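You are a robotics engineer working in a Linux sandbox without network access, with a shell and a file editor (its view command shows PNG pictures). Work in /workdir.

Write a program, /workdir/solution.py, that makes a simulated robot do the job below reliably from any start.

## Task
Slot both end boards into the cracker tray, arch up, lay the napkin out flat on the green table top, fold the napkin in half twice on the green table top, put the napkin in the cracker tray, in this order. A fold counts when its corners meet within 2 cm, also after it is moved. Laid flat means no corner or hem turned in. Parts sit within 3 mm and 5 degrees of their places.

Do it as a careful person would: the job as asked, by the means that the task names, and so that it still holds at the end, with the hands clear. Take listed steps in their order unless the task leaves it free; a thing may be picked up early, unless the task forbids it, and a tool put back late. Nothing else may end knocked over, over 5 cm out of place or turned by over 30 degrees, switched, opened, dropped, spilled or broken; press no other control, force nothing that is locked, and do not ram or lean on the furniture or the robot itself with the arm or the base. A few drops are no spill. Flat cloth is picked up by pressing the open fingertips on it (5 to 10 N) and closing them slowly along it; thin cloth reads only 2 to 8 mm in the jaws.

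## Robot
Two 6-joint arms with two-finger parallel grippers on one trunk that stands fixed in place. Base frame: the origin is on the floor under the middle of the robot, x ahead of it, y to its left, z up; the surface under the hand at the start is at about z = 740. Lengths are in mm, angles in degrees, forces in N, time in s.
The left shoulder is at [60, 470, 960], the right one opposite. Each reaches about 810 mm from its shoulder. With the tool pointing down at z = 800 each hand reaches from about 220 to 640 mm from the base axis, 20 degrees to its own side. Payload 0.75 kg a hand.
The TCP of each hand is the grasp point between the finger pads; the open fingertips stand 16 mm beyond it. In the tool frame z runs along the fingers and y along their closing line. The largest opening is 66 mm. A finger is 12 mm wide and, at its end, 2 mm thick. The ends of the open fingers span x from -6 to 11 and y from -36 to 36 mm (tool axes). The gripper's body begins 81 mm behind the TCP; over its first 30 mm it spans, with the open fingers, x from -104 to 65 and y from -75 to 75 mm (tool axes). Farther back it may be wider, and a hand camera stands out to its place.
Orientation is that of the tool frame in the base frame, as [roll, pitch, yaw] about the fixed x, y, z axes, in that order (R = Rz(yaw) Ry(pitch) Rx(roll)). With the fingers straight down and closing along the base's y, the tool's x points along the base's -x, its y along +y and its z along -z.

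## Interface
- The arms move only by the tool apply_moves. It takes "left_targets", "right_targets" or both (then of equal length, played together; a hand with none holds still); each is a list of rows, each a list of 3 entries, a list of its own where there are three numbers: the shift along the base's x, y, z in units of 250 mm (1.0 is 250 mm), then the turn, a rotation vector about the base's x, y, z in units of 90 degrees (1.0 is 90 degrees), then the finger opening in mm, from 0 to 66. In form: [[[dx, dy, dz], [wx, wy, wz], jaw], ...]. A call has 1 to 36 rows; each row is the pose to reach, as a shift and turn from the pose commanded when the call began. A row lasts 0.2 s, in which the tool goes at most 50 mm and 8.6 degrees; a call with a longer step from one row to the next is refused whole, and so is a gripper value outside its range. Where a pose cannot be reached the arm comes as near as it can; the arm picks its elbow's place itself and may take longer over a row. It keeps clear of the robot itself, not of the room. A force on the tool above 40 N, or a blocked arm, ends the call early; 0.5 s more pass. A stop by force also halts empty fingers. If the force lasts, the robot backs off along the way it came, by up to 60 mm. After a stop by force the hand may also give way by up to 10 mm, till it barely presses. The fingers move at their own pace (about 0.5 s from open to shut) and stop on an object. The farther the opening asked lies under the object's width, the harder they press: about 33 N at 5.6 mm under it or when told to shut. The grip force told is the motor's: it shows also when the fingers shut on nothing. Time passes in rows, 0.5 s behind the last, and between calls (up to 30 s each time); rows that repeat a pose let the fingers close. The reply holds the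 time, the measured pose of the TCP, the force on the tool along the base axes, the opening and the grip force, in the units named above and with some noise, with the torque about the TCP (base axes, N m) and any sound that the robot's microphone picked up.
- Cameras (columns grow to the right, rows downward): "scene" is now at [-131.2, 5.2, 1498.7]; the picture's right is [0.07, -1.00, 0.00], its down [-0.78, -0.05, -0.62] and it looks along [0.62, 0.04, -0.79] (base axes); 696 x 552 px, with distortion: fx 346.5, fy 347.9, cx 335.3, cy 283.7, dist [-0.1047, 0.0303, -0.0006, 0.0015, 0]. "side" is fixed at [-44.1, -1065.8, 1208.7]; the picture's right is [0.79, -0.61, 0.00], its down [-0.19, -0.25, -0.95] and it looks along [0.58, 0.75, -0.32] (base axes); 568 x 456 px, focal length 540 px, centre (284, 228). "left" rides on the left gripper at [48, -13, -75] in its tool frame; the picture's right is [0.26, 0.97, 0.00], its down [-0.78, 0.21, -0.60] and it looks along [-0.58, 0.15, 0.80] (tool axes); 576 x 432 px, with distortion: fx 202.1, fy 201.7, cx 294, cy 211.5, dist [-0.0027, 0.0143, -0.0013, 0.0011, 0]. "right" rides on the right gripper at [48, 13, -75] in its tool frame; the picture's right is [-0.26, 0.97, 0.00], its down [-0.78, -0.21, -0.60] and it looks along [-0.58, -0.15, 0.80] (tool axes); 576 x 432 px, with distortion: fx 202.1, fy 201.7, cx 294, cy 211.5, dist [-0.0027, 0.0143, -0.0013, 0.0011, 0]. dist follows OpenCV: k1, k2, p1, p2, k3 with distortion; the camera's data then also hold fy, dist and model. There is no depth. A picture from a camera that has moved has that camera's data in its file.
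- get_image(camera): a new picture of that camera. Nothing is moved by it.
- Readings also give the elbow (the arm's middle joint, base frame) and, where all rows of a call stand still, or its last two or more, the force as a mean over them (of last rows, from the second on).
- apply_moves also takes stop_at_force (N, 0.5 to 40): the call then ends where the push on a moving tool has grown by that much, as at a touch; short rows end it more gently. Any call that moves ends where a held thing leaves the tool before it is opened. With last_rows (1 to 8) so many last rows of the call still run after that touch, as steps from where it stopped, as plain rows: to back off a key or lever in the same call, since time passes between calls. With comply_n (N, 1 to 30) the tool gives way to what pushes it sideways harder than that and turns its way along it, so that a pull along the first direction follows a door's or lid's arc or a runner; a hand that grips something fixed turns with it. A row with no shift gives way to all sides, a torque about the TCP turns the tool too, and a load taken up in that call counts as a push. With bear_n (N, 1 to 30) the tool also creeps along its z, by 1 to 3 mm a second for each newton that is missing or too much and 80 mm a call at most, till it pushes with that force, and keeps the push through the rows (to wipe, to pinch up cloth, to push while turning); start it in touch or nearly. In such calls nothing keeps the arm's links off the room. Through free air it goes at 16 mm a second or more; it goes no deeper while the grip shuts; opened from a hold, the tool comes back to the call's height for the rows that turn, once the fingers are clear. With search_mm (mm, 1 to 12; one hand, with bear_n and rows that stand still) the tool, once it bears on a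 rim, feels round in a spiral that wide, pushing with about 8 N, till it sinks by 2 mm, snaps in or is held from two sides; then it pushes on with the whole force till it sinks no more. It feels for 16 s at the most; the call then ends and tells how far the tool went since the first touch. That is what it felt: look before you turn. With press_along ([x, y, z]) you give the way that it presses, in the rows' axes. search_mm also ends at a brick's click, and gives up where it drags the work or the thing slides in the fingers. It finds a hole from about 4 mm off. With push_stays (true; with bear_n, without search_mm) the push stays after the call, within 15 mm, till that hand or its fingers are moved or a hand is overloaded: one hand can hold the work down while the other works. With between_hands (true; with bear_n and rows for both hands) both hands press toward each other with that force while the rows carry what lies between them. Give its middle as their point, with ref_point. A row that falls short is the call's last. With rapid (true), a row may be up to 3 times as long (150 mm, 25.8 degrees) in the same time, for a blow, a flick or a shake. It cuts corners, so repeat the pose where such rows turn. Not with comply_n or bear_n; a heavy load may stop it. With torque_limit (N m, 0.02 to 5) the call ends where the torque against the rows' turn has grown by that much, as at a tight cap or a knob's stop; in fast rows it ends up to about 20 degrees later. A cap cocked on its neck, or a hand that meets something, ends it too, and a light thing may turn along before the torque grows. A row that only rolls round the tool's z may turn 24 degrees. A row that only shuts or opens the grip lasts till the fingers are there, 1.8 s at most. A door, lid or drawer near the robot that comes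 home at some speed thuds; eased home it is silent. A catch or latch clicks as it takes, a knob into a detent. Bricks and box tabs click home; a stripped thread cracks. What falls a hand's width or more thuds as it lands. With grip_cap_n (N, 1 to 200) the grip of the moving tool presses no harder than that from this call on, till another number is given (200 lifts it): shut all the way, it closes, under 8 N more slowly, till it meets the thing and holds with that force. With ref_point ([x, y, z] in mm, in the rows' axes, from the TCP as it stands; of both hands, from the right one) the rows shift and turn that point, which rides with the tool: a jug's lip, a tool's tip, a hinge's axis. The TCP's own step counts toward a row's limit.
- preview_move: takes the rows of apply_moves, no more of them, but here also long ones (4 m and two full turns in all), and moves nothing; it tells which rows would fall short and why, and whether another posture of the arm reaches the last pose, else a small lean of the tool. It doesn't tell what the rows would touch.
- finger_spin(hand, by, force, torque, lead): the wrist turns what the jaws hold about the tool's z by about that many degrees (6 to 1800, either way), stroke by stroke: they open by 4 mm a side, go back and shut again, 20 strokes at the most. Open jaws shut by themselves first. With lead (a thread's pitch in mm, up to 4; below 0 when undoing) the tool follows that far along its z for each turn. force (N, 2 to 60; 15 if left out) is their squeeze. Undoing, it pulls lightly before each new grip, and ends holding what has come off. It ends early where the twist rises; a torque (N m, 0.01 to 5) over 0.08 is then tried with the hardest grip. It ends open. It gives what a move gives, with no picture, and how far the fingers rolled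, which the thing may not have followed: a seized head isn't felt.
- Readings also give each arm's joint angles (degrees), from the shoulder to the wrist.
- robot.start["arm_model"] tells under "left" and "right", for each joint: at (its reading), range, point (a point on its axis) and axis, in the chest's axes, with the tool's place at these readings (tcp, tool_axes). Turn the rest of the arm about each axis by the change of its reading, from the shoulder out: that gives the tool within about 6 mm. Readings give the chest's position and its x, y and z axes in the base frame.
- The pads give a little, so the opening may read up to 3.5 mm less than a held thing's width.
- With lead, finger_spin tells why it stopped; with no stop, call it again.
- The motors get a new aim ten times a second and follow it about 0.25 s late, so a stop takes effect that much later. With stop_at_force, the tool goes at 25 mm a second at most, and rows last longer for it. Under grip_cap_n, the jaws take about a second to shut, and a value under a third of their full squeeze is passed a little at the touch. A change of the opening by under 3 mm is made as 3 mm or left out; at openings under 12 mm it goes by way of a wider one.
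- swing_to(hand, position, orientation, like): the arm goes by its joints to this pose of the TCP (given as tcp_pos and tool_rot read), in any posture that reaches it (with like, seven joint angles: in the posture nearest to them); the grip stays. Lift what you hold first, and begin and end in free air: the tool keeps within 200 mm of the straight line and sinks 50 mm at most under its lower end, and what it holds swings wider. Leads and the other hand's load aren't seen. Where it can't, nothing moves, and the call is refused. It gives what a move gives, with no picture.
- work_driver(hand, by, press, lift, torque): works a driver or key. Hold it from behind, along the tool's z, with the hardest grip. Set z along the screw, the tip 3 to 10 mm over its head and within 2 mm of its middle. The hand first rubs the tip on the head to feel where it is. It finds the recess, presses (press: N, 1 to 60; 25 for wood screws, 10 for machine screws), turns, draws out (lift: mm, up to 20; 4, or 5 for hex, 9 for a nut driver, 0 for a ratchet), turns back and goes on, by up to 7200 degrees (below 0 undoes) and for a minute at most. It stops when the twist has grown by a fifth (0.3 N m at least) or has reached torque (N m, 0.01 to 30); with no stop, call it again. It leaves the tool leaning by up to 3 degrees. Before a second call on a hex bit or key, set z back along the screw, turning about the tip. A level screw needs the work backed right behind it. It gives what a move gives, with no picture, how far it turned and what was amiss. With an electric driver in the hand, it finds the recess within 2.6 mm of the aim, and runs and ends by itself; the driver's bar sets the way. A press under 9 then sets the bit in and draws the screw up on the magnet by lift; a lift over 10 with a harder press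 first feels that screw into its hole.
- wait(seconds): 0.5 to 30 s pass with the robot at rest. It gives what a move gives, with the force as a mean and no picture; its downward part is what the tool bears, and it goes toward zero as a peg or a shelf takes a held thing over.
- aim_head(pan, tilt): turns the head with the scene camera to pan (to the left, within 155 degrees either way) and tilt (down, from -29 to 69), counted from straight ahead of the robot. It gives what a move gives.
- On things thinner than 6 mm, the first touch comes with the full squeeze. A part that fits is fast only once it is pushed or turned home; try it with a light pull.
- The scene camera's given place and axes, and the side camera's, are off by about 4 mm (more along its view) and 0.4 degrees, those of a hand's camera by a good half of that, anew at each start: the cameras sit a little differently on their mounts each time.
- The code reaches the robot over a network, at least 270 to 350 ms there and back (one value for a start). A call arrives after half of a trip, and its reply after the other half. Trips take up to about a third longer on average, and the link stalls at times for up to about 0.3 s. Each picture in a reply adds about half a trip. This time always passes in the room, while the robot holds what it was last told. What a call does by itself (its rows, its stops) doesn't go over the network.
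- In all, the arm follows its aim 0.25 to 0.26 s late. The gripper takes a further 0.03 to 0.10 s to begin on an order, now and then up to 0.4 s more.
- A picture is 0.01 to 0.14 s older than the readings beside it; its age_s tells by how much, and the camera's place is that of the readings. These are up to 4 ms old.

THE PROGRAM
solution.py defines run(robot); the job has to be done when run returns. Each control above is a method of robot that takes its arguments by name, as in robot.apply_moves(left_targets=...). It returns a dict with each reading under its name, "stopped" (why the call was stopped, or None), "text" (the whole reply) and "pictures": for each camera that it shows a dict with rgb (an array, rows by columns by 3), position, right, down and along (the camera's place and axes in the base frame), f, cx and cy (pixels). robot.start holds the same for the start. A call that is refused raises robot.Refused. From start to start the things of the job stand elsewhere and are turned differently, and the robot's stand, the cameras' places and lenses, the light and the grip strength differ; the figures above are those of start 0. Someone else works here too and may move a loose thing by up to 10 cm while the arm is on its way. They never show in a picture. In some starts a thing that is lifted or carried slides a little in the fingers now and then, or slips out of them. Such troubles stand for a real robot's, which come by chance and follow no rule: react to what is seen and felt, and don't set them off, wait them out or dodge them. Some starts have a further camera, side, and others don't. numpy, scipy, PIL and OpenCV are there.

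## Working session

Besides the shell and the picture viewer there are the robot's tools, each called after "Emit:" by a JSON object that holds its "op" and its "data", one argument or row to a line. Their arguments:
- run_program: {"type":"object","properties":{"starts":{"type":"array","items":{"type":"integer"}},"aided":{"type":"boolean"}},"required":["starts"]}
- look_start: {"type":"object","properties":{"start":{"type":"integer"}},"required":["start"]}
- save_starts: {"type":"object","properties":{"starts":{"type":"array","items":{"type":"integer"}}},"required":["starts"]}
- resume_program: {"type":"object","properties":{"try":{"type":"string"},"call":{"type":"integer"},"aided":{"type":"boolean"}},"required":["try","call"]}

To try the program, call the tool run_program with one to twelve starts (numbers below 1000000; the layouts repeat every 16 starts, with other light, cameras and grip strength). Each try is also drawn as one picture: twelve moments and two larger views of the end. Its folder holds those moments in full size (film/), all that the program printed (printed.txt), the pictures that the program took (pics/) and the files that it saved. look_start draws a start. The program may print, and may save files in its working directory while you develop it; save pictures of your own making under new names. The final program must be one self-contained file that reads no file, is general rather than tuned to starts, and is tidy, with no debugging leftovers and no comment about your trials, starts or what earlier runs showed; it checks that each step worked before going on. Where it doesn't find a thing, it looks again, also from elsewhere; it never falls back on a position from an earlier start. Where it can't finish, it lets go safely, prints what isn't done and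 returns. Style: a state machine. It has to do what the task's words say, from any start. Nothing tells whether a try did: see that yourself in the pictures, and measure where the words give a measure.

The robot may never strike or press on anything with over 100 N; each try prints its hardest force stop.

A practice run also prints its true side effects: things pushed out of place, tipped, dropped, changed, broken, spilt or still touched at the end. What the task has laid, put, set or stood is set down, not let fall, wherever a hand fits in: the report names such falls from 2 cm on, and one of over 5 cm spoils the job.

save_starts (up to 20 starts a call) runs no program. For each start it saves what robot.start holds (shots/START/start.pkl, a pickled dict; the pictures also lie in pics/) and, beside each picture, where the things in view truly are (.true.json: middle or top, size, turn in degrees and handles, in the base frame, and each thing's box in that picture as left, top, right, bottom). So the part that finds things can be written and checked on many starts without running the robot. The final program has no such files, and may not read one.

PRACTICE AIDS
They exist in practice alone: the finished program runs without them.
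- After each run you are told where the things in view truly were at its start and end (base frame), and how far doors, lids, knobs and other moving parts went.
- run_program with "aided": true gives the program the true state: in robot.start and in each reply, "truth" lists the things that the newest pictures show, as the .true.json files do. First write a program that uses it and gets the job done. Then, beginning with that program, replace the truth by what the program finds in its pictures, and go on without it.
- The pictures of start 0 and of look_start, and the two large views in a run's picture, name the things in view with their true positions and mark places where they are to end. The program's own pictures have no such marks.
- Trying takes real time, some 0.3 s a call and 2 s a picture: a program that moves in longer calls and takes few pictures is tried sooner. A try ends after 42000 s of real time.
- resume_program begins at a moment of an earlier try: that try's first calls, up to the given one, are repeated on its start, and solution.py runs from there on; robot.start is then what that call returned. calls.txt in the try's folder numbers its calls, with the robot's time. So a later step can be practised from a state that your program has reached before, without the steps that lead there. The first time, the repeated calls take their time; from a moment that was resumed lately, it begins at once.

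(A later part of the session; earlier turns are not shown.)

```bash
cd /workdir; cat dev/trace.py dev/lab.py dev/e25.py dev/e35.py dev/e17.py; cat build.sh
```

```text
def safe(f,*a,**k):
    try: f(*a,**k)
    except Exception as e: note('HOOK FAILED',repr(e))
def wrapm(owner,name,after=None,before=None):
    f=getattr(owner,name) if not isinstance(owner,dict) else owner[name]
    def g(*a,**k):
        if before: safe(before,*a,**k)
        try: r=f(*a,**k)
        except Setback as e:
            note('SETBACK in',name,e); raise
        if after: safe(after,r,*a,**k)
        return r
    if isinstance(owner,dict): owner[name]=g
    else: setattr(owner,name,g)
def tb():
    return [(t['name'][:5],t['centre'],t['yaw'],t['tilt']) for n in ('cracker tray','end board') for t in R.thing(n)]
def keepjob(J):
    d=dict(head=J.rig.head_error,arms={a.name:(a.offsets,a.mount,a.side,a.jaw) for a in (J.left,J.right)},floor=(J.left.floor,J.right.floor),
      tray=None if J.tray is None else J.tray[0].frame.world,extra=None if J.tray is None else J.tray[0].frame.world,grip=J.joiner.grip,
      vars={k:v for k,v in vars(J).items() if k not in('rig','arms','left','right','joiner','hands','tray','table','cloth','plan')})
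    try: pickle.dump(d,open('state_%d.pkl'%(len(R.log)-1),'wb'))
    except Exception as e: note('keep failed',e)
    R.save()
def restorejob(J,path):
    d=pickle.load(open(path,'rb')); restore(J.rig,path); vars(J).update(d.get('vars',{}))
    J.tray=tray_bodies(d['extra'],J.seated); J.joiner.grip=d.get('grip'); J.left.floor,J.right.floor=d.get('floor',(0,0))
def trace_states():
    for n in STATES:
        wrapm(Job,n,before=lambda J,n=n:(note('=====',n),keepjob(J)))
STATES=[n for n in ('orient','fetch_board','seat_board','spread','drag','hang','set_down','smooth','fold','check_fold','stow','inspect','finish') if hasattr(Job,n)]
def watch_after(r,J,shots,free,others=()):
    held=[b for b in free if b.frame.parent is shots[0].hand]
    D=inverse(J.drift)@J.arm.pose
    note('watch',(r*100).round().tolist(),'drift',D[:3,3]-J.arm.pose[:3,3],turn_vector(J.drift[:3,:3].T))
    note('   fit',[(b.frame.world[:3,3].round(1).tolist(),round(yaw_of(b.frame.world),1)) for b in free],[b.frame.play.change for b in held],'true',tb())
wrapm(Joiner,'measure',watch_after)
wrapm(Joiner,'go',lambda r,J,path,**k:note('go err',(inverse(J.drift)@J.arm.pose)[:3,3]-path[-1][:3,3],turn_vector((inverse(J.drift)@J.arm.pose)[:3,:3]@path[-1][:3,:3].T),'F',J.arm.force,'gap',J.arm.gap))
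wrapm(Joiner,'take',lambda r,J,*a:note('took gap',J.arm.gap,'F',J.arm.force,J.grip[:3,3],tb()))
wrapm(Joiner,'pull',lambda r,J,*a:note('pulled',tb()))
wrapm(Joiner,'lift',lambda r,J,*a:note('lifted',J.arm.gap,tb()))
wrapm(Joiner,'seat',lambda r,J,*a:note('seated',tb()))
wrapm(globals(),'plan_pull',lambda r,*a:note('plan pull',r[0][1,3],yaw_of(r[0])))
wrapm(globals(),'calibrate',lambda r,rig,sc,views,t:note('calib',len(views),r[:3,3],yaw_of(r),rig.left.offsets,rig.right.offsets,tb()))
trace_states()
def nap():
    n=R.thing('napkin')
    return (n[0]['own_corners'],'top',n[0]['top_z'],'open',n[0]['lies_open']) if n else ('unseen',)
def naps():
    n=R.thing('napkin')
    if not n: return 'unseen'
    C=np.array(n[0]['own_corners']); D=spatial.distance.pdist(C)
    return ' '.join('(%d,%d,%d)'%(c[0],c[1],c[2]-740) for c in C)+' top %d open %.2f d %s'%(n[0]['top_z']-740,n[0]['lies_open'],np.sort(D).round().astype(int))
def st(arms): return ' '.join('%s tip %s F %s gap %.1f fl %.1f'%(a.name[0],a.tip.round(),a.force.round(),a.gap,a.floor) for a in arms)
def view_after(r,J):
    c=J.cloth; note('VIEW',naps()); note('   cloth',c.corners[:,:2].round().astype(int).tolist(),'len',c.lengths.round(),'blunt',c.blunt.round(),'rag',c.ragged.round(),'area %.2f skew %.0f flaws %.1f'%(c.share,c.skew,c.flaws(J.table.near)))
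wrapm(Job,'view_napkin',view_after)
wrapm(Hands,'pinch',lambda r,H,poses,*a:note('pinch',st(poses),naps()))
wrapm(Hands,'follow',lambda r,H,paths,*a,**k:note('follow',st(paths),naps()))
wrapm(Hands,'release',lambda r,H,arms,*a,**k:note('released',naps()))
wrapm(Hands,'draw',lambda r,H,paths,*a,**k:note('drawn',naps()))
wrapm(Hands,'unpinch',lambda r,H,arms,*a,**k:note('unpinched',naps()))
wrapm(Hands,'stretch',lambda r,H,a,b:(note('stretched',st([a,b]),'span %.0f'%np.linalg.norm(a.tip-b.tip)),H.rig.look()))
def posenote(poses): return ' '.join('%s %s yaw %.0f lean %.0f%s'%(a.name[0],tip_of(T)[:2].round(),tool_yaw(T),math.degrees(math.acos(min(-T[2,2],1))),' askew'*bool(askew(T))) for a,T in poses.items())
wrapm(Hands,'take',before=lambda H,poses,*a,**k:note('take',posenote(poses)))
wrapm(Hands,'draw',before=lambda H,S:note('stroke',*['%s by %s'%(posenote({a:T}),d[:2].round()) for a,(T,d) in S.items()]))
def laynote(lay): return 'end %s line %d travel %s run %d'%(lay.end[:2],lay.line,lay.travel[:2],lay.run)
wrapm(globals(),'plan_opening',lambda r,t,p,h,way:note('lay',laynote(r[0]),'FLIP' if r[0].way!=way else '',posenote({a:P[-1] for a,P in r[1].items()})))
wrapm(globals(),'plan_fold',lambda r,*a:note('lay',laynote(r[2])))
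wrapm(Cloth,'edges',lambda r,*a:note('edges',[(round(float(c),1),a[:2].astype(int).tolist(),b[:2].astype(int).tolist()) for c,a,b in r[:3]]))
wrapm(Job,'inspect',lambda r,J:note('END',naps(),tb()))
def ticket(name):
    k=0
    while True:
        try: os.mkdir('/tmp/tick_%s_%d'%(name,k)); return k
        except FileExistsError: k+=1
def truec(): return np.array(R.thing('napkin')[0]['own_corners'],float) if R.thing('napkin') else np.array([[460,271,741],[553,-64,741],[555,-66,746],[466,269,741.]])
def hems():
    C=truec(); return [round(math.dist(C[k][:2],C[(k+1)%4][:2])) for k in range(4)]
def trial(J,arm,point,along,gap,force,closing,dip=0,lift=55,back=True):
    H=J.hands; T=min(J.table.stances(arm,point,along),key=lambda o:o[0])[1]
    h0=hems(); H.approach({arm:T},gap)
    H.bear({arm:[(arm.pose,gap)]*3},force)
    s=np.sign(T[:3,1]@heading(along))
    L=H.righted(arm,-1.3*tilt_of(arm.pose)-dip*s)
    rows=[(L,gap)]*3+[(L,g) for g in (np.linspace(gap,0,closing+1)[1:])]
    H.bear({arm:rows},force); g1=arm.gap; h1=hems(); H.feel_floor([arm])
    P=arm.pose
    J.rig.move({arm:[shifted(P,UP*lift)]},speed=80,hold=1); g2=arm.gap
    line='gap %d F %d rows %d dip %d: hems %s -> %s -> %s gap %.1f/%.1f'%(gap,force,closing,dip,h0,h1,hems(),g1,g2)
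    note('TRIAL',line,naps()); print(line)
    if back:
        J.rig.move({arm:[shifted(P,UP*3)]},speed=80)
        H.bear({arm:[(arm.pose,0.0)]*2+[(arm.pose,gap)]},max(force,5)); H.rise([arm]); note('undone',naps())
def six(): return np.round([math.dist(truec()[a],truec()[b]) for a,b in ((0,1),(2,3),(0,3),(1,2),(0,2),(1,3))]).astype(int).tolist()
def take2(H,poses,gap,force,closing):
    H.approach(poses,gap)
    H.bear({arm:[(arm.pose,gap)]*3 for arm in poses},force)
    H.bear({arm:[(L,gap)]*3+[(L,g) for g in np.linspace(gap,0,closing+1)[1:]] for arm in poses for L in [H.righted(arm,-1.3*tilt_of(arm.pose))]},force)
    H.feel_floor(poses); out='pinch %s %s'%(six()[:4],[a.gap for a in poses])
    H.follow({arm: [shifted(arm.pose, UP * 30 + (arm.tip - tip_of(T)) * [1, 1, 0])] for arm, T in poses.items()}, speed=80)
    return out
def take3(H,poses,force=4,gap=66,mid=22,rise=0):
    H.approach(poses,gap)
    H.bear({arm:[(arm.pose,gap)]*3 for arm in poses},force)
    H.bear({arm:[(L,gap)]*3+[(L,mid)] for arm in poses for L in [H.righted(arm,-1.3*tilt_of(arm.pose))]},force)
    H.feel_floor(poses); out='mid %s'%(six()[:4],)
    if rise:
        H.rig.move({a:shifted(a.pose,UP*rise) for a in poses},speed=50,hold=1); H.rig.grip(poses,0)
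    else: H.bear({arm:[(arm.pose,0.0)] for arm in poses},force)
    out+=' shut %s %s'%(six()[:4],[a.gap for a in poses])
    for k in range(2):
        jam=[a for a in poses if a.gap>9]
        if not jam: break
        H.rig.move({a:shifted(a.pose,UP*3) for a in jam},jaw=18,speed=50,hold=1); H.rig.grip(jam,0)
        out+=' again %s %s'%(six()[:4],[a.gap for a in poses])
    H.follow({arm: [shifted(arm.pose, UP * 30 + (arm.tip - tip_of(T)) * [1, 1, 0])] for arm, T in poses.items()}, speed=80)
    return out
def hang_stow(J,inward):
    table,arm,tray=J.table,J.right,J.tray[0].frame.world; T=arm.pose; start=tip_of(T); plans=[]; L=205; high=TABLE_Z+LOW_THINGS+L+25
    for diagonal in yaw_of(tray) + np.array([45, 135, 225, 315]):
        lay = Lay(tray[:3, 3] + heading(diagonal) * 100, diagonal - 90, 1, 235)
        course = [place + UP * TRAY_FLOOR for place in lay.places(lay.descent(L,(14,18))+[(0,8)])]
        over = np.array([course[0][0], course[0][1], high]); top = np.array([start[0], start[1], high]) + inward * 70
        swing = wrap(diagonal + 180 - bearing(inward))
        for swing in (swing, swing - 360 * np.sign(swing))[:1 + (abs(swing) > 120)]:
            marks = [(start + UP * 30, 0), (top, 0)] + [(top + part * (over - top), part) for part in (0.33, 0.67, 1)]
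            paths = table.carry({arm: T}, [{arm: (place + UP * arm.floor, tool_yaw(T) + part * swing)} for place, part in marks + [(place, 1) for place in course]], 20)
            if paths: plans.append((abs(swing) / 120 + 8 * (1 + paths[arm][-1][2, 2]), lay, paths))
    _,lay,paths=min(plans,key=lambda p:p[0]); H=J.hands
    H.follow(paths,0,2,speed=110,hold=2); print('hang',six(),naps()[:62],arm.gap); J.rig.look()
    H.follow(paths,2,-4,speed=120,hold=3); J.rig.look(); H.follow(paths,-4,None,speed=100); H.release(paths,10*lay.travel)
    J.park(*J.arms); J.rig.look(); print('tray',six(),naps()[:85])
def wedge_pose(arm,point,inward,lean,gap):
    """lower (outer) fingertip at point, fingers leaning toward inward"""
    b=bearing(inward); c=[touch_pose(np.array([point[0],point[1],TABLE_Z]),b+s,lean,b,gap) for s in (90,-90)]
    return max(c,key=lambda T:arm.slack(T)-max(abs(arm.joints(T)[5])-100,0)/5 if arm.slack(T)>0 else -99)
def rel(): 
    C=truec(); return [(C[3]-C[0]).round().astype(int).tolist(),(C[2]-C[1]).round().astype(int).tolist(),C[0].astype(int).tolist()]
def bite2(H,poses,sweeps,gap=42,force=8,dip=4):
    first={a:shifted(T,-sweeps.get(a,np.zeros(3))*gap/2) for a,T in poses.items()}
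    gaps={a:gap if a in sweeps else PINCH_GAP for a in poses}
    H.approach(first,gaps); H.bear({a:[(a.pose,gaps[a])]*3 for a in poses},force)
    rows={}
    for a in poses:
        s=sweeps.get(a,np.zeros(3)); want=dip*np.sign(a.pose[:3,1]@s)
        L=H.righted(a,(1.0 if a in sweeps else 1.3)*(want-tilt_of(a.pose)))
        rows[a]=[(L,gaps[a])]*3+[(shifted(L,s*gap/4),gaps[a]),(shifted(L,s*gap/2),0),(shifted(L,s*gap/2),0)]
    H.bear(rows,force); H.feel_floor(poses); out='shut %s %s'%(six()[:4],[a.gap for a in poses])
    for a in sweeps: H.rig.look(a)
    H.follow({arm: [shifted(arm.pose, UP * 30 + (arm.tip - tip_of(T)) * [1, 1, 0]*0)] for arm, T in poses.items()}, speed=80)
    return out
def fold2(J,gap=42,out=8,**k):
    H=J.hands; c=J.cloth.corners; m=(c+np.roll(c,-1,axis=0))/2
    E=sorted(min((m[[0,2]],m[[1,3]]),key=lambda e:np.linalg.norm(e[0]-e[1])),key=lambda e:e@J.open_sides[0]); inward=unit(E[0]-E[1])
    def grasp(table,arms,ends,insets,skews=0):
        found=[]
        for hem,cr in (arms,arms[::-1]):
            o={hem:[(c+(math.degrees(math.acos(-T[2,2]))/12)**2,T) for c,T in table.stances(hem,E[1]+inward*(gap-out),bearing(inward)) if table.bears(hem,shifted(T,-inward*gap/2),gap)>0],
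               cr:table.stances(cr,E[0]-inward*CREASE_INSET,bearing(inward)+90)}
            found.append(best_together({a:o[a] for a in arms},24))
        return min((f for f in found if f),key=lambda f:f[0],default=None)
    globals()['fold_grasp']=grasp
    poses,lay,paths=plan_fold(J.table,J.arms,c,J.open_sides[0]); note(posenote(poses))
    hem=min(poses,key=lambda a:np.linalg.norm(tip_of(poses[a])-E[1]))
    print(posenote(poses),bite2(H,poses,{hem:inward},gap,**k))
    H.follow(paths, 0, -4, speed=130, hold=3); print('air',naps()[:62],[a.gap for a in poses]); J.rig.look()
    H.follow(paths, -4, None, speed=110); H.release(paths,14*lay.travel)
    J.open_sides = [rot_z(lay.line - Pair(poses).line) @ side for side in J.open_sides] + [-lay.travel]
    J.view_napkin(); print('end',six(),naps()[:80]); keepjob(J)
def take4(H,poses,gaps,force=4,mid=24,tip=25,always=False):
    H.approach(poses,gaps)
    H.bear({a:[(a.pose,gaps[a])]*3 for a in poses},force)
    H.bear({a:[(L,gaps[a])]*3+[(L,mid)] for a in poses for L in [H.righted(a,-1.3*tilt_of(a.pose))]},force)
    H.feel_floor(poses); out='mid %s'%(six()[:4],); level={a:a.pose for a in poses}
    if not always:
        H.bear({a:[(a.pose,0.0)] for a in poses},force); out+=' shut %s %s'%(six()[:4],[a.gap for a in poses])
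    for k in range(2):
        jam=[a for a in poses if a.gap>9]
        if not jam: break
        T={a:max((shifted(tipped(level[a],s*tip*(1+.4*k)),UP*4) for s in (1,-1)),key=a.slack) for a in jam}
        H.rig.move(T,jaw=17,speed=50,hold=1); H.rig.grip(jam,0)
        out+=' tipped %s %s'%(six()[:4],[a.gap for a in poses]); H.rig.look(jam[0])
    H.follow({a:[shifted(level[a],UP*30+(tip_of(level[a])-tip_of(T))*[1,1,0])] for a,T in poses.items()},speed=80)
    return out+' up %s'%[a.gap for a in poses]
def fold2b(J,gaps,**k):
    H=J.hands; poses,lay,paths=plan_fold(J.table,J.arms,J.cloth.corners,J.open_sides[0])
    print(gaps,k,take4(H,poses,dict(zip(J.arms,gaps)),**k))
    H.follow(paths, 0, -4, speed=130, hold=3); print('air',naps()[:62],[a.gap for a in poses]); J.rig.look()
    H.follow(paths, -4, None, speed=110); print('laid',six()); H.release(paths,14*lay.travel)
    J.open_sides = [rot_z(lay.line - Pair(poses).line) @ side for side in J.open_sides] + [-lay.travel]
    J.view_napkin(); print('end',six(),naps()[:80]); keepjob(J)
def experiment(R):
    J=Job(R); restorejob(J,'/workdir/runs/026_start0/state_59.pkl'); J.view_napkin(); globals()['next_carry']=lambda *a:0
    J.fold(); J.check_fold(); print('fold1',six(),naps()[:62]); keepjob(J)
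    H=J.hands
    wrapm(Hands,'raise_ridge',lambda r,H,a,T:(print('ridge',six(),naps()[62:]),J.rig.look(a)))
    wrapm(Hands,'scoop',lambda r,H,a,T:(print('scoop',six(),a.gap,a.tip.round()),J.rig.look(a)))
    wrapm(Rig,'grip',before=lambda rig,arms,jaw:[rig.look(a) for a in arms if jaw==0])
    def lay_fold(H,paths,travel):
        H.follow(paths, 0, -4, speed=130, hold=3); print('air',naps()[:66],[a.gap for a in paths]); J.rig.look(); J.rig.look(J.right)
        H.follow(paths, -4, None, speed=110); print('laid',six()); J.rig.look(J.right); H.release(paths,14*travel)
    Hands.lay_fold=lay_fold
    J.fold(); J.check_fold(); print('end',six(),naps()[:80]); keepjob(J)
def bite_pose(T,inward,anchor,gap,dip):
    """T with this dip; inner fingertip over anchor, outer fingertip at anchor's height"""
    s=np.sign(T[:3,1]@inward); P=tipped(T,s*dip-tilt_of(T))
    inner,outer=apply(P,[[PAD_X,s*gap/2,TIP],[PAD_X,-s*gap/2,TIP]])
    return shifted(P,np.r_[(anchor-inner)[:2],anchor[2]-outer[2]])
def bite(J,arm,T,inward,gap=40,force=6,stages=((33,5),(26,7),(19,9),(13,12)),over=3,pics=True):
    H=J.hands; s=np.sign(T[:3,1]@inward); dip=math.degrees(2.3/gap)
    H.approach({arm:tipped(T,s*dip)},gap); H.bear({arm:[(arm.pose,gap)]*3},force)
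    L=H.righted(arm,1.3*(s*dip-tilt_of(arm.pose))); H.bear({arm:[(L,gap)]*3},force)
    if pics: J.rig.look(arm)
    P=arm.pose; inner,outer=apply(P,[[PAD_X,s*gap/2,TIP],[PAD_X,-s*gap/2,TIP]]); A=np.r_[inner[:2],outer[2]]
    note('bite down',inner,outer,tilt_of(P),naps())
    rows=[(bite_pose(P,inward,A+inward*over,g,d),g) for g,d in stages]
    if pics:
        H.bear({arm:rows[:3]+rows[2:3]},force); J.rig.look(arm); note('bite mid',st([arm]),tilt_of(arm.pose),naps()); rows=rows[3:]
    last=bite_pose(P,inward,A+inward*over,3,stages[-1][1])
    H.bear({arm:rows+[(last,0.0)]*2},force); H.feel_floor([arm]); note('bite shut',st([arm]),tilt_of(arm.pose),naps())
    if pics: J.rig.look(arm)
def lay2(J,lay,ease=-2,watch=None):
    H=J.hands
    pair=Pair({x:x.pose for x in J.arms},ease=ease,flat=(watch,)); course=lay.fold_course(); top=np.array([pair.middle[0],pair.middle[1],course[0][2]])
    paths=J.table.carry(pair.poses,[pair.station(pair.middle+UP*30),pair.station(top),pair.station((top+course[0])/2+UP*15,lay.line)]+[pair.station(p,lay.line) for p in course]); a,b=paths
    print('span',round(math.dist(a.tip[:2],b.tip[:2])))
    H.follow({a:[shifted(a.pose,UP*18)] for a in paths},speed=80); print('up',[a.tip.round() for a in paths],[a.gap for a in paths]); J.rig.look(watch)
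    H.follow(paths, 0, -4, speed=130, hold=3); print('air',naps()[:66],[a.gap for a in paths],round(math.dist(a.tip,b.tip))); J.rig.look(); J.rig.look(watch)
    H.follow(paths, -4, None, speed=110); print('laid',six(),round(math.dist(a.tip,b.tip))); J.rig.look(watch); J.edge=[a.tip,b.tip]; H.release(paths,14*lay.travel)
    J.open_sides = [rot_z(lay.line - pair.line) @ side for side in J.open_sides] + [-lay.travel]
    J.view_napkin(); print('end',six(),naps()[:80]); keepjob(J)
def experiment(R):
    J=Job(R); restorejob(J,'/workdir/runs/026_start0/state_75.pkl'); J.view_napkin(); H=J.hands; m,c=J.left,J.right
    K=J.cloth.corners; mid=(K+np.roll(K,-1,axis=0))/2; hems,crease=mid[mid[:,0].argmax()],mid[mid[:,0].argmin()]; inward=unit(crease-hems); gap=40
    left=np.cross(inward,UP); left*=np.sign(left[1])
    T=touch_pose(hems+inward*(gap/2-6)-left*0,bearing(left),15,bearing(-left),gap); print(hems,crease,posenote({m:T}),round(m.slack(T)))
    bite(J,m,T,inward,gap); print('bitten',six()[:4],st([m]))
    back=tip_pose(m.tip+UP*10,tool_yaw(m.pose),22,-106)
    J.rig.move({m:[shifted(m.pose,UP*14),back]},speed=60,hold=1); J.rig.look(m)
    g=best_together({c:J.table.stances(c,crease-inward*18,bearing(inward)+90),m:[(0,m.pose)]},24); print(posenote(g[1]))
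    H.approach({c:g[1][c]},PINCH_GAP); H.pinch([c],PINCH_GAP,PINCH_FORCE); print('took',six()[:4],st(J.arms))
    lay2(J,Lay((400,110),15,1,225),watch=m)
wrapm(Hands,'lay_out',lambda r,H,paths,*a:note('laid out',naps()))
wrapm(Hands,'bear',lambda r,H,rows,f:note('  bear',f,*['%s tip %s tilt %.1f gap %.1f'%(a.name[0],a.tip.round(),tilt_of(a.pose),a.gap) for a in rows]))
def closeups(r,J):
    c=J.cloth; s=sum(J.open_sides); order=np.argsort(-(c.corners@s))
    P=sorted(c.corners[order[:2]],key=lambda p:-p[1]) if len(J.open_sides)==1 else [None,c.corners[order[0]]]
    goals={}
    for arm,p in zip(J.arms,P):
        if p is None: continue
        out=bearing(p-SHOULDER[arm.name]); p=p+0.3*(c.middle-p)
        goals[arm]=arm.nearest(viewing_pose(p,p+UP*190-heading(out)*40,out+180,10))
    J.rig.travel(goals,jaw=66)
    for arm in goals: J.rig.look(arm)
    J.park(*J.arms)
wrapm(Job,'check_fold',closeups)
def experiment(R):
    J=Job(R); J.orient(); state='spread'; hangs=0; seq=''
    for k in range(60):
        if state in('hang','smooth'):
            f=J.cloth.flaws(J.table.near)
            if f<1.3 or hangs>=3 and f<2.2: state='fold'; seq+='*'
            elif state=='smooth' and (f>4.5 or len(J.pulled)>1): state='hang'
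        if state=='hang':
            hangs+=1
            if hangs>5: break
        if state=='done' or sum(J.setbacks.values())>2 or state=='spread' and 'f' in seq: break
        seq+={'spread':'','check_fold':'','set_down':'!','smooth':'m','stow':'T'}.get(state,state[0])
        try: state=getattr(J,state)()
        except Setback as e:
            J.setbacks[state]=J.setbacks.get(state,0)+1; state='set_down'
    keepjob(J); print(seq,naps()[-60:])
#!/bin/bash
# build.sh            -> final program;  build.sh dev/x.py ... -> with harness and experiment
cd /workdir
if [ $# -eq 0 ]; then cat src/[a-z]_*.py > solution.py; else cat src/[a-z]_*.py dev/harness.py "$@" > solution.py; fi
python3 -m py_compile solution.py && rm -rf __pycache__; wc -l solution.py
```

```bash
cd /workdir; cat dev/harness.py dev/dry.py dev/dummy.py dev/v.py dev/p.py dev/lg.py dev/hc.py dev/mv.py; cat src/d_survey.py; nproc; free -g
```

```text
# ================= dev harness (not part of the final program)
import pickle, time, traceback, os, sys
np.set_printoptions(precision=1, suppress=True, linewidth=200)
def _strip(r):
    r = dict(r)
    if r.get("pictures"): r["pictures"] = {k: {a: b for a, b in p.items() if a != "rgb"} for k, p in r["pictures"].items()}
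    return r
class Recorder:
    def __init__(s, robot):
        s._r, s.start, s.Refused = robot, robot.start, robot.Refused
        s.log = [("start", {}, _strip(robot.start), 0)]; s.truth = robot.start.get("truth"); s.t0 = time.time(); s.time = robot.start.get("time", 0)
        s.out = open("dev.txt", "w")
    def __getattr__(s, name):
        def f(**k):
            t = time.time()
            try: r = getattr(s._r, name)(**k)
            except s.Refused as e:
                s.log.append((name, k, {"refused": str(e)}, time.time() - t)); s.note("REFUSED", name, str(e)[:300]); raise
            s.log.append((name, k, _strip(r), time.time() - t))
            if r.get("truth"): s.truth = r["truth"]
            s.time = r.get("time", s.time)
            if r.get("stopped"): s.note("  stopped:", str(r["stopped"])[:200])
            for l in r.get("text", "").split("\n"):
                if "reach" in l or "sound" in l or "heard" in l: s.note("  text:", l[:200])
            return r
        return f
    def thing(s, name): return [t for t in s.truth or [] if t["name"] == name and "centre" in t]
    def note(s, *a):
        print("[%d t%.0f r%.0f]" % (len(s.log) - 1, s.time, time.time() - s.t0), *a, file=s.out); s.out.flush()
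    def save(s): pickle.dump(s.log, open("log.pkl", "wb"))
R = None
def note(*a): R.note(*a)
def keep(rig, extra=None):
    pickle.dump(dict(head=rig.head_error, extra=extra, arms={a.name: (a.offsets, a.mount, a.side, a.jaw) for a in (rig.left, rig.right)}), open("state_%d.pkl" % (len(R.log) - 1), "wb"))
    R.note("kept state")
def restore(rig, path):
    d = pickle.load(open(path, "rb")); rig.head_error = d["head"]; rig.head_doubt=(1.0,0.12)
    for a in (rig.left, rig.right): a.offsets, a.mount, a.side, a.jaw = d["arms"][a.name]
    return d["extra"]
def run(robot):
    global R
    R = Recorder(robot)
    try: experiment(R)
    except Exception:
        R.note(traceback.format_exc()); print(traceback.format_exc()[-150:])
    finally:
        R.save(); print("calls", len(R.log) - 1, "sim %.0f real %.0f" % (R.time, time.time() - R.t0))
# dry run of the built solution.py on a dummy robot: dry.py picture...
from dummy import *
os.makedirs('/tmp/dry',exist_ok=True); os.chdir('/tmp/dry')
st=pickle.load(open('/workdir/shots/9/start.pkl','rb'))
for f in sys.argv[1:] or ['008_start9/pics/068']:
    G={}; exec(compile(open('/workdir/solution.py').read(),'solution.py','exec'),G)
    G['Job'].orient=lambda J:(J.survey(),'spread')[1]
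    G['run'](Dummy(st,picture('/workdir/runs/'+f+'_scene.png')))
    t=open('dev.txt').read(); print(len(t.split('\n')),'lines;',[l[:150] for l in t.split('\n') if 'HOOK' in l or 'SETBACK' in l or 'Error' in l][:4])
from v import *
import time
class Dummy:
    """follows commands exactly (with the sag model undone roughly); shows one picture"""
    class Refused(Exception): pass
    def __init__(s,start,pic):
        s.pic=pic; s.T={h:rd(start,h) for h in('left','right')}; s.gap={'left':66,'right':66}; s.t=0; s.start=s.reply(); s.rows=0
        s.C={h:forward(h,command_for(joints_for(h,T),np.zeros(6))) for h,T in s.T.items()}
    def reply(s):
        r={'stopped':None,'text':'','time':s.t}
        for h,T in s.T.items():
            q=joints_for(h,T); r[h+'_tcp_pos']=T[:3,3]; r[h+'_tool_rot']=Rotation.from_matrix(T[:3,:3]).as_euler('xyz',degrees=True)
            r[h+'_finger_gap']=s.gap[h]; r[h+'_force']=[0,0,0]; r[h+'_joint angles']=np.insert(q*([-1,1,1,-1,1,-1] if h=='left' else 1),2,0)
        return r
    def get_image(s,camera): return {'pictures':{camera:s.pic}}
    def apply_moves(s,**k):
        for h in s.T:
            rows=k.get(h+'_targets')
            if not rows: continue
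            P=np.array([[0,0,0]]+[r[0] for r in rows])*250; assert len(rows)<=36 and np.linalg.norm(np.diff(P,axis=0),axis=1).max()<=50.01,('step',np.linalg.norm(np.diff(P,axis=0),axis=1).round(),s.reply()[h+'_joint angles'].round(),s.T[h][:3,3].round())
            q=joints_for(h,s.T[h]); C0=s.C[h]; n=len(rows)
            for d,w,j in rows:
                C=pose(C0[:3,3]+np.array(d)*250,turn(np.array(w)*90)@C0[:3,:3]); c=joints_for(h,C)
                if c is None: r=s.reply(); r['stopped']='short'; return r
                assert apart(C,s.C[h])[1]<8.61,'turn'
                for _ in range(3): q=q+np.clip(0,c-command_for(q,np.ones(6)),c-command_for(q,-np.ones(6)))
                s.C[h]=C; s.T[h]=forward(h,q); s.gap[h]=max(j,2)
        s.t+=n*.2+.8
        return s.reply()
def picture(f):
    p=json.load(open(f[:-4]+'.json')); p['rgb']=cv2.imread(f)[:,:,::-1].copy(); return p
from u import *
import re
for f in sorted(glob.glob('/workdir/src/[b-y]_*.py')): exec(compile(open(f).read(),f,'exec'))
def draw(shot,bodies,others=(),k=2,crop=None):
    im=cv2.resize(shot.rgb[:,:,::-1].astype(np.uint8),None,fx=k,fy=k,interpolation=cv2.INTER_CUBIC)
    for c in cv2.findContours(shot.hidden,cv2.RETR_LIST,cv2.CHAIN_APPROX_NONE)[0]: cv2.polylines(im,[c*k],True,(255,128,0),1)
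    A=[]
    for b in bodies:
        e=Edges(shot,b,list(bodies)+list(others))
        if not len(e.at): continue
        e.seek_edge(1.5); A.append(e.at)
        for p,w,m in zip(e.at,e.weight/e.density,e.misses()):
            cv2.circle(im,tuple(np.round(((p+.5)*k-.5)*16).astype(int)),14,(255,255,0) if w>.3 and abs(m)<.8 else (0,0,255),-1,cv2.LINE_AA,4)
    if crop and A:
        A=np.vstack(A); a=np.maximum((A.min(0)-crop)*k,0).astype(int); b=((A.max(0)+crop)*k).astype(int); im=im[a[1]:b[1],a[0]:b[0]]
    return im
class Fake:
    class Refused(Exception): pass
    def __init__(s,start): s.start=start
    def get_image(s,camera): return {'pictures':s.start['pictures']}
def start_rig(s): return Rig(Fake(pickle.load(open(f'/workdir/shots/{s}/start.pkl','rb'))))
def start_truth(s): return json.load(open(f'/workdir/shots/{s}/pics/000_scene.true.json'))['things']
def load_log(run):
    d=glob.glob(f'/workdir/runs/{run}*')[0] if not os.path.isdir(run) else run
    L=pickle.load(open(d+'/log.pkl','rb')); files=sorted(glob.glob(d+'/pics/*.png'))
    by={}
    for f in files: by.setdefault(os.path.basename(f)[:-4].split('_')[1],[]).append(f)
    for cam,fs in by.items():
        ents=[e[2]['pictures'][cam] for e in L if cam in (e[2].get('pictures') or {})]
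        for p,f in zip(ents[::-1],fs[::-1]): p['rgb']=cv2.imread(f)[:,:,::-1].copy(); p['file']=f
    return L
class Replay:
    class Refused(Exception): pass
    def __init__(s,L,at=0):
        s.L=L; s.k=at
        s.start=[e[2] for e in L[:at+1] if 'left_tcp_pos' in e[2]][-1]; s.truth=L[at][2].get('truth')
    def thing(s, name): return [t for t in s.truth or [] if t["name"] == name and "centre" in t]
    def __getattr__(s,name):
        def f(**k):
            s.k+=1; n,_,r,_=s.L[s.k]
            assert n==name,(s.k,n,name)
            if 'refused' in r: raise s.Refused(r['refused'])
            if r.get('truth'): s.truth=r['truth']
            return r
        return f
def restore(rig, path):
    d = pickle.load(open(path, "rb")); rig.head_error = d["head"]; rig.head_doubt=(1.0,0.12)
    for a in (rig.left, rig.right): a.offsets, a.mount, a.side, a.jaw = d["arms"][a.name]
    return d["extra"]
def shot_at(L,k,state=None,**kw):
    g=Rig(Replay(L,k-1))
    if state: restore(g,state)
    cam=L[k][1]['camera']
    return g,g.look(None if cam=='scene' else getattr(g,cam),**kw)
def sub(f,a,b,n=1):
    f='/workdir/src/'+f+('' if f.endswith('.py') else '.py')
    s=open(f).read(); assert s.count(a)>=1,(f,a); assert n!=1 or s.count(a)==1,(f,a,s.count(a)); open(f,'w').write(s.replace(a,b))
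def between(f,a,b,new):
    f='/workdir/src/'+f+('' if f.endswith('.py') else '.py')
    s=open(f).read(); i=s.index(a); j=s.index(b,i) if b else len(s); open(f,'w').write(s[:i]+new+s[j:])
# lg.py run first last [hand]: per call pose, force, gap, napkin corners
from v import *
L=pickle.load(open(glob.glob('/workdir/runs/%s*'%sys.argv[1])[0]+'/log.pkl','rb'))
st=(["/workdir/runs/040_start0/state_13.pkl"]+sorted(glob.glob(glob.glob("/workdir/runs/%s*"%sys.argv[1])[0]+"/state_*.pkl")))[-1]; d=pickle.load(open(st,'rb'))
for k in range(int(sys.argv[2]),min(int(sys.argv[3])+1,len(L))):
    n,a,r,_=L[k]
    if 'left_tcp_pos' not in r: print(k,n,a.get('camera'),r.get('refused','')[:150]); continue
    out='%d %s'%(k,{x:y for x,y in a.items() if x in('bear_n','stop_at_force')} or '')
    for h in ('left','right'):
        if h+'_targets' in a:
            A=Arm(h,r); A.offsets=d['arms'][h][0]; out+=' %s[%d] j%d tip %s tilt %.1f F %s gap %.1f'%(h[0],len(a[h+'_targets']),a[h+'_targets'][-1][2],A.tip.round().astype(int),tilt_of(A.pose),A.force.round().astype(int),A.gap)
    t=[t for t in r.get('truth') or [] if t['name']=='napkin']
    print(out,' '.join('(%d,%d,%d)'%(c[0],c[1],c[2]-740) for c in t[0]['own_corners']) if t else '','top %d'%(t[0]['top_z']-740) if t else '',str(r['stopped'] or '')[:80])
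# hand-camera crops of a run: hc.py run_dir hand [n per row]
import cv2,numpy as np,glob,sys
fs=sorted(glob.glob('/workdir/runs/%s/pics/*_%s.png'%(sys.argv[1],sys.argv[2])))[1:]
n=int(sys.argv[3]) if len(sys.argv)>3 else 4
ims=[cv2.resize(cv2.imread(f)[60:290,150:440],None,fx=1.45,fy=1.45,interpolation=cv2.INTER_CUBIC) for f in fs]
ims+=[ims[0]*0]*(-len(ims)%n)
cv2.imwrite('/workdir/v/a.png',np.vstack([np.hstack(ims[k:k+n]) for k in range(0,len(ims),n)])); print(len(fs))
# montage of the scene pictures taken while the napkin is handled: mv.py run starts [first call] [last call]
from v import *
def tiles(d,first=0,last=9999,W=int(os.environ.get("W",206))):
    L=load_log(d); txt=open(d+'/dev.txt').read().split('\n'); out=[]
    states=sorted((int(re.search(r'state_(\d+)',f)[1]),f) for f in glob.glob(d+'/state_*.pkl'))
    views=[int(l[1:l.index(' ')]) for l in txt if '] VIEW' in l]
    for k,e in enumerate(L):
        if e[0]!='get_image' or e[1]['camera']!='scene' or not views or k<max(views[0],first) or k>last or (k not in views and os.environ.get('NOAIR')): continue
        st=[f for n,f in states if n<=k][-1]
        g,sh=shot_at(L,k,st); ch=Chart((170,690),(-260,400),660/W)
        if k in views:
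            im=sh.sample(sh.rgb,ch.pixels(sh,741))[:,:,::-1].astype(np.uint8).copy(); P=lambda p:tuple(int(v) for v in ch.cells(p)[::-1].round())
            nxt=min([v for v in views if v>k]+[9999])
            for l in txt:
                m=re.match(r'\[(\d+) .*\] take (.*)',l)
                if m and k<=int(m[1])<nxt:
                    for h,x,y,yaw in re.findall(r'([lr]) \[\s*(-?\d+)\.\s+(-?\d+)\.\] yaw (-?\d+)',m[2]):
                        p=np.array([float(x),float(y),740]); v=heading(float(yaw)+90)*23; cv2.line(im,P(p-v),P(p+v),(255,0,0) if h=='l' else (255,0,255),2)
            n=[t for t in e[2].get('truth') or [] if t['name']=='napkin']
            im=im[::-1,::-1].copy(); H,Wd=im.shape[:2]
            for j,c in enumerate(n[0]['own_corners'] if n else []):
                a,b=P(sh.on_level(sh.pixels(np.array([c])),741)[0]); cv2.putText(im,str(j),(Wd-1-a-4,H-1-b+4),0,.4,(0,0,255) if c[2]<741.5 else (255,0,0),1,cv2.LINE_AA)
            lab='%s@%d %.2f'%(d.split('start')[1],k,n[0]['lies_open'] if n else 0)
        else: im=cv2.resize(sh.rgb[70:400,130:520,::-1].astype(np.uint8),(ch.x.shape[1],ch.x.shape[0]),interpolation=cv2.INTER_AREA); lab='@%d'%k
        im=np.clip(im*(135/sh.table_rgb[1]),0,255).astype(np.uint8); cv2.putText(im,lab,(2,11),0,.42,(0,0,0),1,cv2.LINE_AA); out.append(im)
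    return out
if __name__=='__main__':
    rows=[tiles('/workdir/runs/%s_start%s'%(sys.argv[1],s),*map(int,sys.argv[3:5])) for s in sys.argv[2].split(',')]
    n=min(max(map(len,rows)),int(os.environ.get("N",9))); ims=[]
    for r in rows: ims+=r+[r[0]*0]*(-len(r)%n)
    cv2.imwrite('/workdir/v/a.png',grid(ims,n))


# ---------------------------------------------------------------- the things, and finding them

WALL_TOP, TRAY_FLOOR, SLOT_Y, TRAY_INSIDE = 42.0, 8.0, 116.0, 104.0
BOARD_HALF, BOARD_HEIGHT, RACK_FLOOR, RACK_PITCH = 114.0, 58.0, 6.0, 22.0


def tray_parts():
    parts = [box([-125, 125], [-128, 128], [0, TRAY_FLOOR])]
    for sx in (1, -1):
        parts.append(box([115 * sx, 125 * sx], [-128, 128], [0, WALL_TOP]))
        for sy in (1, -1):
            for back, face, lip in ((128, 121.9, 123.9), (104, 110.1, 108.1)):
                xs = [107 * sx, 116 * sx]
                parts.append(np.vstack([box(xs, [back * sy, face * sy], [1, WALL_TOP - 6]),
                                        box(xs, [back * sy, lip * sy], [WALL_TOP])]))
    return parts


TRAY = Solid(tray_parts())
BOARD = Solid([np.vstack([box([-BOARD_HALF, BOARD_HALF], [-5, 5], [0, 36]),
                          box([-50, 50], [-5, 5], [BOARD_HEIGHT])])], 4.0)
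RACK = Solid([box([-60, 60], [-38, 38], [0, RACK_FLOOR])]
             + [box([-60, 60], ys, [0, 18]) for ys in ([-38, -28.3], [-15.7, 15.7], [28.3, 38])])


class Chart:
    """A level grid over the table, with rows along x and columns along y."""

    def __init__(self, x=(150, 1000), y=(-700, 750), cell=3.0):
        self.origin, self.cell = np.array([x[0], y[0]], float), cell
        self.x, self.y = np.meshgrid(np.arange(*x, cell), np.arange(*y, cell), indexing="ij")

    def pixels(self, shot, z):
        points = np.c_[self.x.ravel(), self.y.ravel(), np.full(self.x.size, z)]
        return shot.pixels(points).reshape(*self.x.shape, 2)

    def place(self, cells, z=TABLE_Z):
        """Base-frame points of (row, column) pairs."""
        cells = np.asarray(cells, float)
        return np.concatenate([self.origin + cells * self.cell, np.full(cells.shape[:-1] + (1,), z)], axis=-1)

    def cells(self, points):
        return (np.asarray(points, float)[..., :2] - self.origin) / self.cell

    def value(self, image, points):
        return ndimage.map_coordinates(np.asarray(image, np.float32), self.cells(points).T, order=1)

    def polygon(self, points):
        """The cells within the convex hull of these points."""
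        mask = np.zeros(self.x.shape, np.uint8)
        cv2.fillConvexPoly(mask, cv2.convexHull(np.round(self.cells(points)[:, ::-1] * 16).astype(np.int32)), 1, shift=4)
        return mask > 0


def patches(mask):
    """The connected parts of a mask, the largest first."""
    labels, count = ndimage.label(mask)
    sizes = np.bincount(labels.ravel(), minlength=count + 1)[1:]
    return [labels == k + 1 for k in np.argsort(-sizes)[:8]]


def green_likeness(shot):
    sunlight = 0.3 * np.clip(shot.yellow, 0, 0.2) + 0.1 * np.clip(shot.light - 1.15, 0, 0.3)
    return (np.clip((0.11 + sunlight - shot.red) / 0.04, 0, 1) * np.clip((shot.light - 0.3) / 0.1, 0, 1)
            * np.clip((shot.yellow + 0.2) / 0.06, 0, 1))


def table_region(shot, chart):
    """The bare green on the chart, and the whole table top that it spans."""
    pixels = chart.pixels(shot, TABLE_Z)
    green = ndimage.binary_opening((shot.sample(green_likeness(shot), pixels) > 0.5) & shot.clear(pixels), iterations=2)
    parts = patches(green)
    if not parts:
        raise Setback("the green table top is not in view")
    green = np.any([p for p in parts if p.sum() > 0.03 * parts[0].sum()], axis=0)
    corners = cv2.boxPoints(cv2.minAreaRect(np.argwhere(green).astype(np.float32)))
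    return green, chart.polygon(chart.place(corners))


def on_table(T, shift=15.0, twist=5.0):
    """A frame that is free to slide and turn on the table."""
    return Frame(pose([T[0, 3], T[1, 3], TABLE_Z], rot_z(yaw_of(T))), Play([shift, shift, 0], [0, 0, twist]))


def best_fit(shots, candidates, others=(), **options):
    """Fits each candidate list of bodies, leaving the cameras as they were; returns the best list and its agreement."""
    cameras, results = [shot.frame for shot in shots], []
    for bodies in candidates:
        for shot, camera in zip(shots, cameras):
            shot.frame = Frame(camera.world, camera.play and Play(camera.play.spread[:3], camera.play.spread[3:]))
        results.append((fit(shots, bodies, others, **options).mean(), bodies))
    for shot, camera in zip(shots, cameras):
        shot.frame = camera
    score, bodies = max(results, key=lambda result: result[0])
    return bodies, score


def rectangles(chart, votes, length, width, yaws):
    """(score, pose) of the best place at each yaw for a rectangle with votes inside it and none round it."""
    found, size = [], math.ceil((math.hypot(length, width) / 2 + 35) / chart.cell)
    for yaw in yaws:
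        grid = np.stack(np.mgrid[-size:size + 1, -size:size + 1], axis=-1) * chart.cell @ rot_z(yaw)[:2, :2]
        beyond = (np.abs(grid) - [length / 2, width / 2]).max(axis=-1)
        stencil = np.where(beyond < 0, 1.0, np.where(beyond < 23, -1.2, 0)).astype(np.float32)
        score = cv2.filter2D(votes.astype(np.float32), -1, stencil, borderType=cv2.BORDER_CONSTANT)
        found.append((score.max(), pose(chart.place(np.unravel_index(score.argmax(), score.shape)), rot_z(yaw))))
    return sorted(found, key=lambda item: -item[0])


def slot_pose(side):
    """A seated board in the tray's axes; side is -1 or 1 along the tray's y."""
    return pose([0, side * SLOT_Y, TRAY_FLOOR])


def tray_bodies(T, seated):
    """The tray near this pose, with boards in these slots."""
    frame = on_table(T)
    return [Body(TRAY, frame)] + [
        Body(BOARD, Frame(slot_pose(side), Play([0.7, 0.7, 0.2], [1, 0.1, 0.1]), frame)) for side in seated]


def find_tray(shot, seated=()):
    """The tray's pose from a picture of the whole table, or None."""
    chart = Chart(cell=5.0)
    table = ndimage.binary_dilation(table_region(shot, chart)[1], iterations=2)
    pixels = chart.pixels(shot, TABLE_Z + 20)
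    votes = np.where(shot.clear(pixels), (shot.sample(wood_likeness(shot), pixels) - 0.5) * table, 0)
    T = rectangles(chart, votes, 254, 254, range(0, 90, 5))[0][1]
    quarters = (0, 90, 180, 270) if len(seated) == 1 else (0, 90)
    candidates = [tray_bodies(T @ pose(rotation=rot_z(quarter)), seated) for quarter in quarters]
    bodies, score = best_fit([shot], candidates, outline=(10, 6, 3), edge=(2, 1.5))
    return bodies[0].frame.world if score > 0.5 else None


def rack_bodies(T, sides):
    """The rack near this pose, with a board in these of its slots (-1 and 1 along its y)."""
    frame = on_table(T, 20, 8)
    return [Body(RACK, frame)] + [
        Body(BOARD, Frame(pose([0, side * RACK_PITCH, RACK_FLOOR]), Play([8, 0.7, 0.1], [2, 0.1, 0.3]), frame))
        for side in sides]


def find_rack(shot, sides, tray):
    """The bodies of the rack and its boards (its y points away from the robot) beside the tray's, or None."""
    chart = Chart(cell=4.0)
    pixels = chart.pixels(shot, TABLE_Z + 35)
    table = table_region(shot, chart)[1] & ~chart.polygon(apply(tray[0].frame.world, box([-135, 135], [-140, 140], [0])))
    votes = np.where(shot.clear(pixels), np.where(table, shot.sample(board_likeness(shot), pixels), 0) - 0.35, 0)
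    candidates = []
    for _, T in rectangles(chart, votes, 215, 10 + 40 * len(sides), range(-180, 0, 6))[:2]:
        candidates += [rack_bodies(T @ pose([0, off - RACK_PITCH * np.mean(sides), 0]), sides) for off in (-10, 0, 10)]
    bodies, score = best_fit([shot], candidates, tray, outline=(8, 5, 3), edge=(2, 1.5))
    return bodies if score > 0.45 else None


def measure_mount(shot, arm):
    """Where the hand's camera sits, from the fingers' outline in its picture."""
    camera, hidden = shot.frame, shot.hidden
    shot.frame, shot.hidden = Frame(camera.guess, Play([1.6, 1.6, 3.0])), np.zeros_like(hidden)
    blades = [Body(Solid([part], 2.0, above=-14.0), Frame(pose())) for part in finger_parts([BLADE], arm.gap)]
    score = fit([shot], blades, outline=(14, 8, 4), edge=(2.5, 2), likeness=finger_likeness).mean()
    change, shot.frame, shot.hidden = shot.frame.play.change[:3], camera, hidden
    return change if score > 0.45 else None


def calibrate(rig, scene, views, tray):
    """Finds joint offsets and camera mounts from views of the tray; views are (arm, joint readings, shot, mount)."""
    joints = {arm: [Play(0, np.eye(3)[axis] * spread) for axis, spread in zip(JOINT_AXES, (1.2, 0.6, 0.6, 3, 2, 3))]
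              for arm in (rig.left, rig.right)}
    seen = {arm: [m for a, _, _, m in views if a is arm and m is not None] for arm in joints}
    mounts = {arm: (pose(np.median(seen[arm], axis=0)), Play([0.5, 0.5, 0.8], 0.25)) if seen[arm]
              else (pose(), Play([1.6, 1.6, 3.0], 0.25)) for arm in joints}
    body = Body(TRAY, on_table(tray))
    targets = []
    for arm, q, shot, _ in views:
        targets.append(shot.frame.world)
        links = [pose(SHOULDER[arm.name], rot_z(q[0])), pose((0, 0, 0), rot_y(q[1])), pose(UPPER_ARM, rot_y(q[2])),
                 pose(UP * FOREARM, rot_z(q[3])), pose((0, 0, 0), rot_y(q[4])), pose((0, 0, 0), rot_z(q[5]))]
        frame = None
        for link, play in zip(links, joints[arm]):
            frame = Frame(link, play, frame)
        hand = Frame(pose(UP * WRIST_TO_TCP), Play(0.5, 0.2), frame)
        shot.frame = Frame(shot.frame.guess @ mounts[arm][0], mounts[arm][1], hand)
    scene.frame = Frame(scene.frame.guess, Play([2.5, 2.5, 5.0], 0.3))
    shots = [shot for _, _, shot, _ in views]
    measures = []
    for shot, target in zip(shots, targets):
        chain, shot.frame = shot.frame, Frame(target)
        measures.append(Edges(shot, body, [body]))
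        measures[-1].seek_edge(2)
        shot.frame = chain
    for scale in (30, 8, 2):
        adjust(measures, scale)
    fit([scene], [Body(TRAY, Frame(body.frame.world))], outline=(5, 3), edge=())
    scores = fit([scene] + shots, [body], edge=(2, 1.5))
    if scores.min() < 0.4:
        raise Setback("the views of the tray do not agree")
    for arm in joints:
        arm.offsets = np.array([play.change[3 + axis] for axis, play in zip(JOINT_AXES, joints[arm])])
        arm.mount = mounts[arm][0] @ mounts[arm][1].matrix
    rig.head_error, rig.head_doubt = scene.frame.play.matrix, (1.0, 0.12)
    return body.frame.world
2
               total        used        free      shared  buff/cache   available
Mem:               3           0           3           0           0           3
Swap:              0           0           0
```

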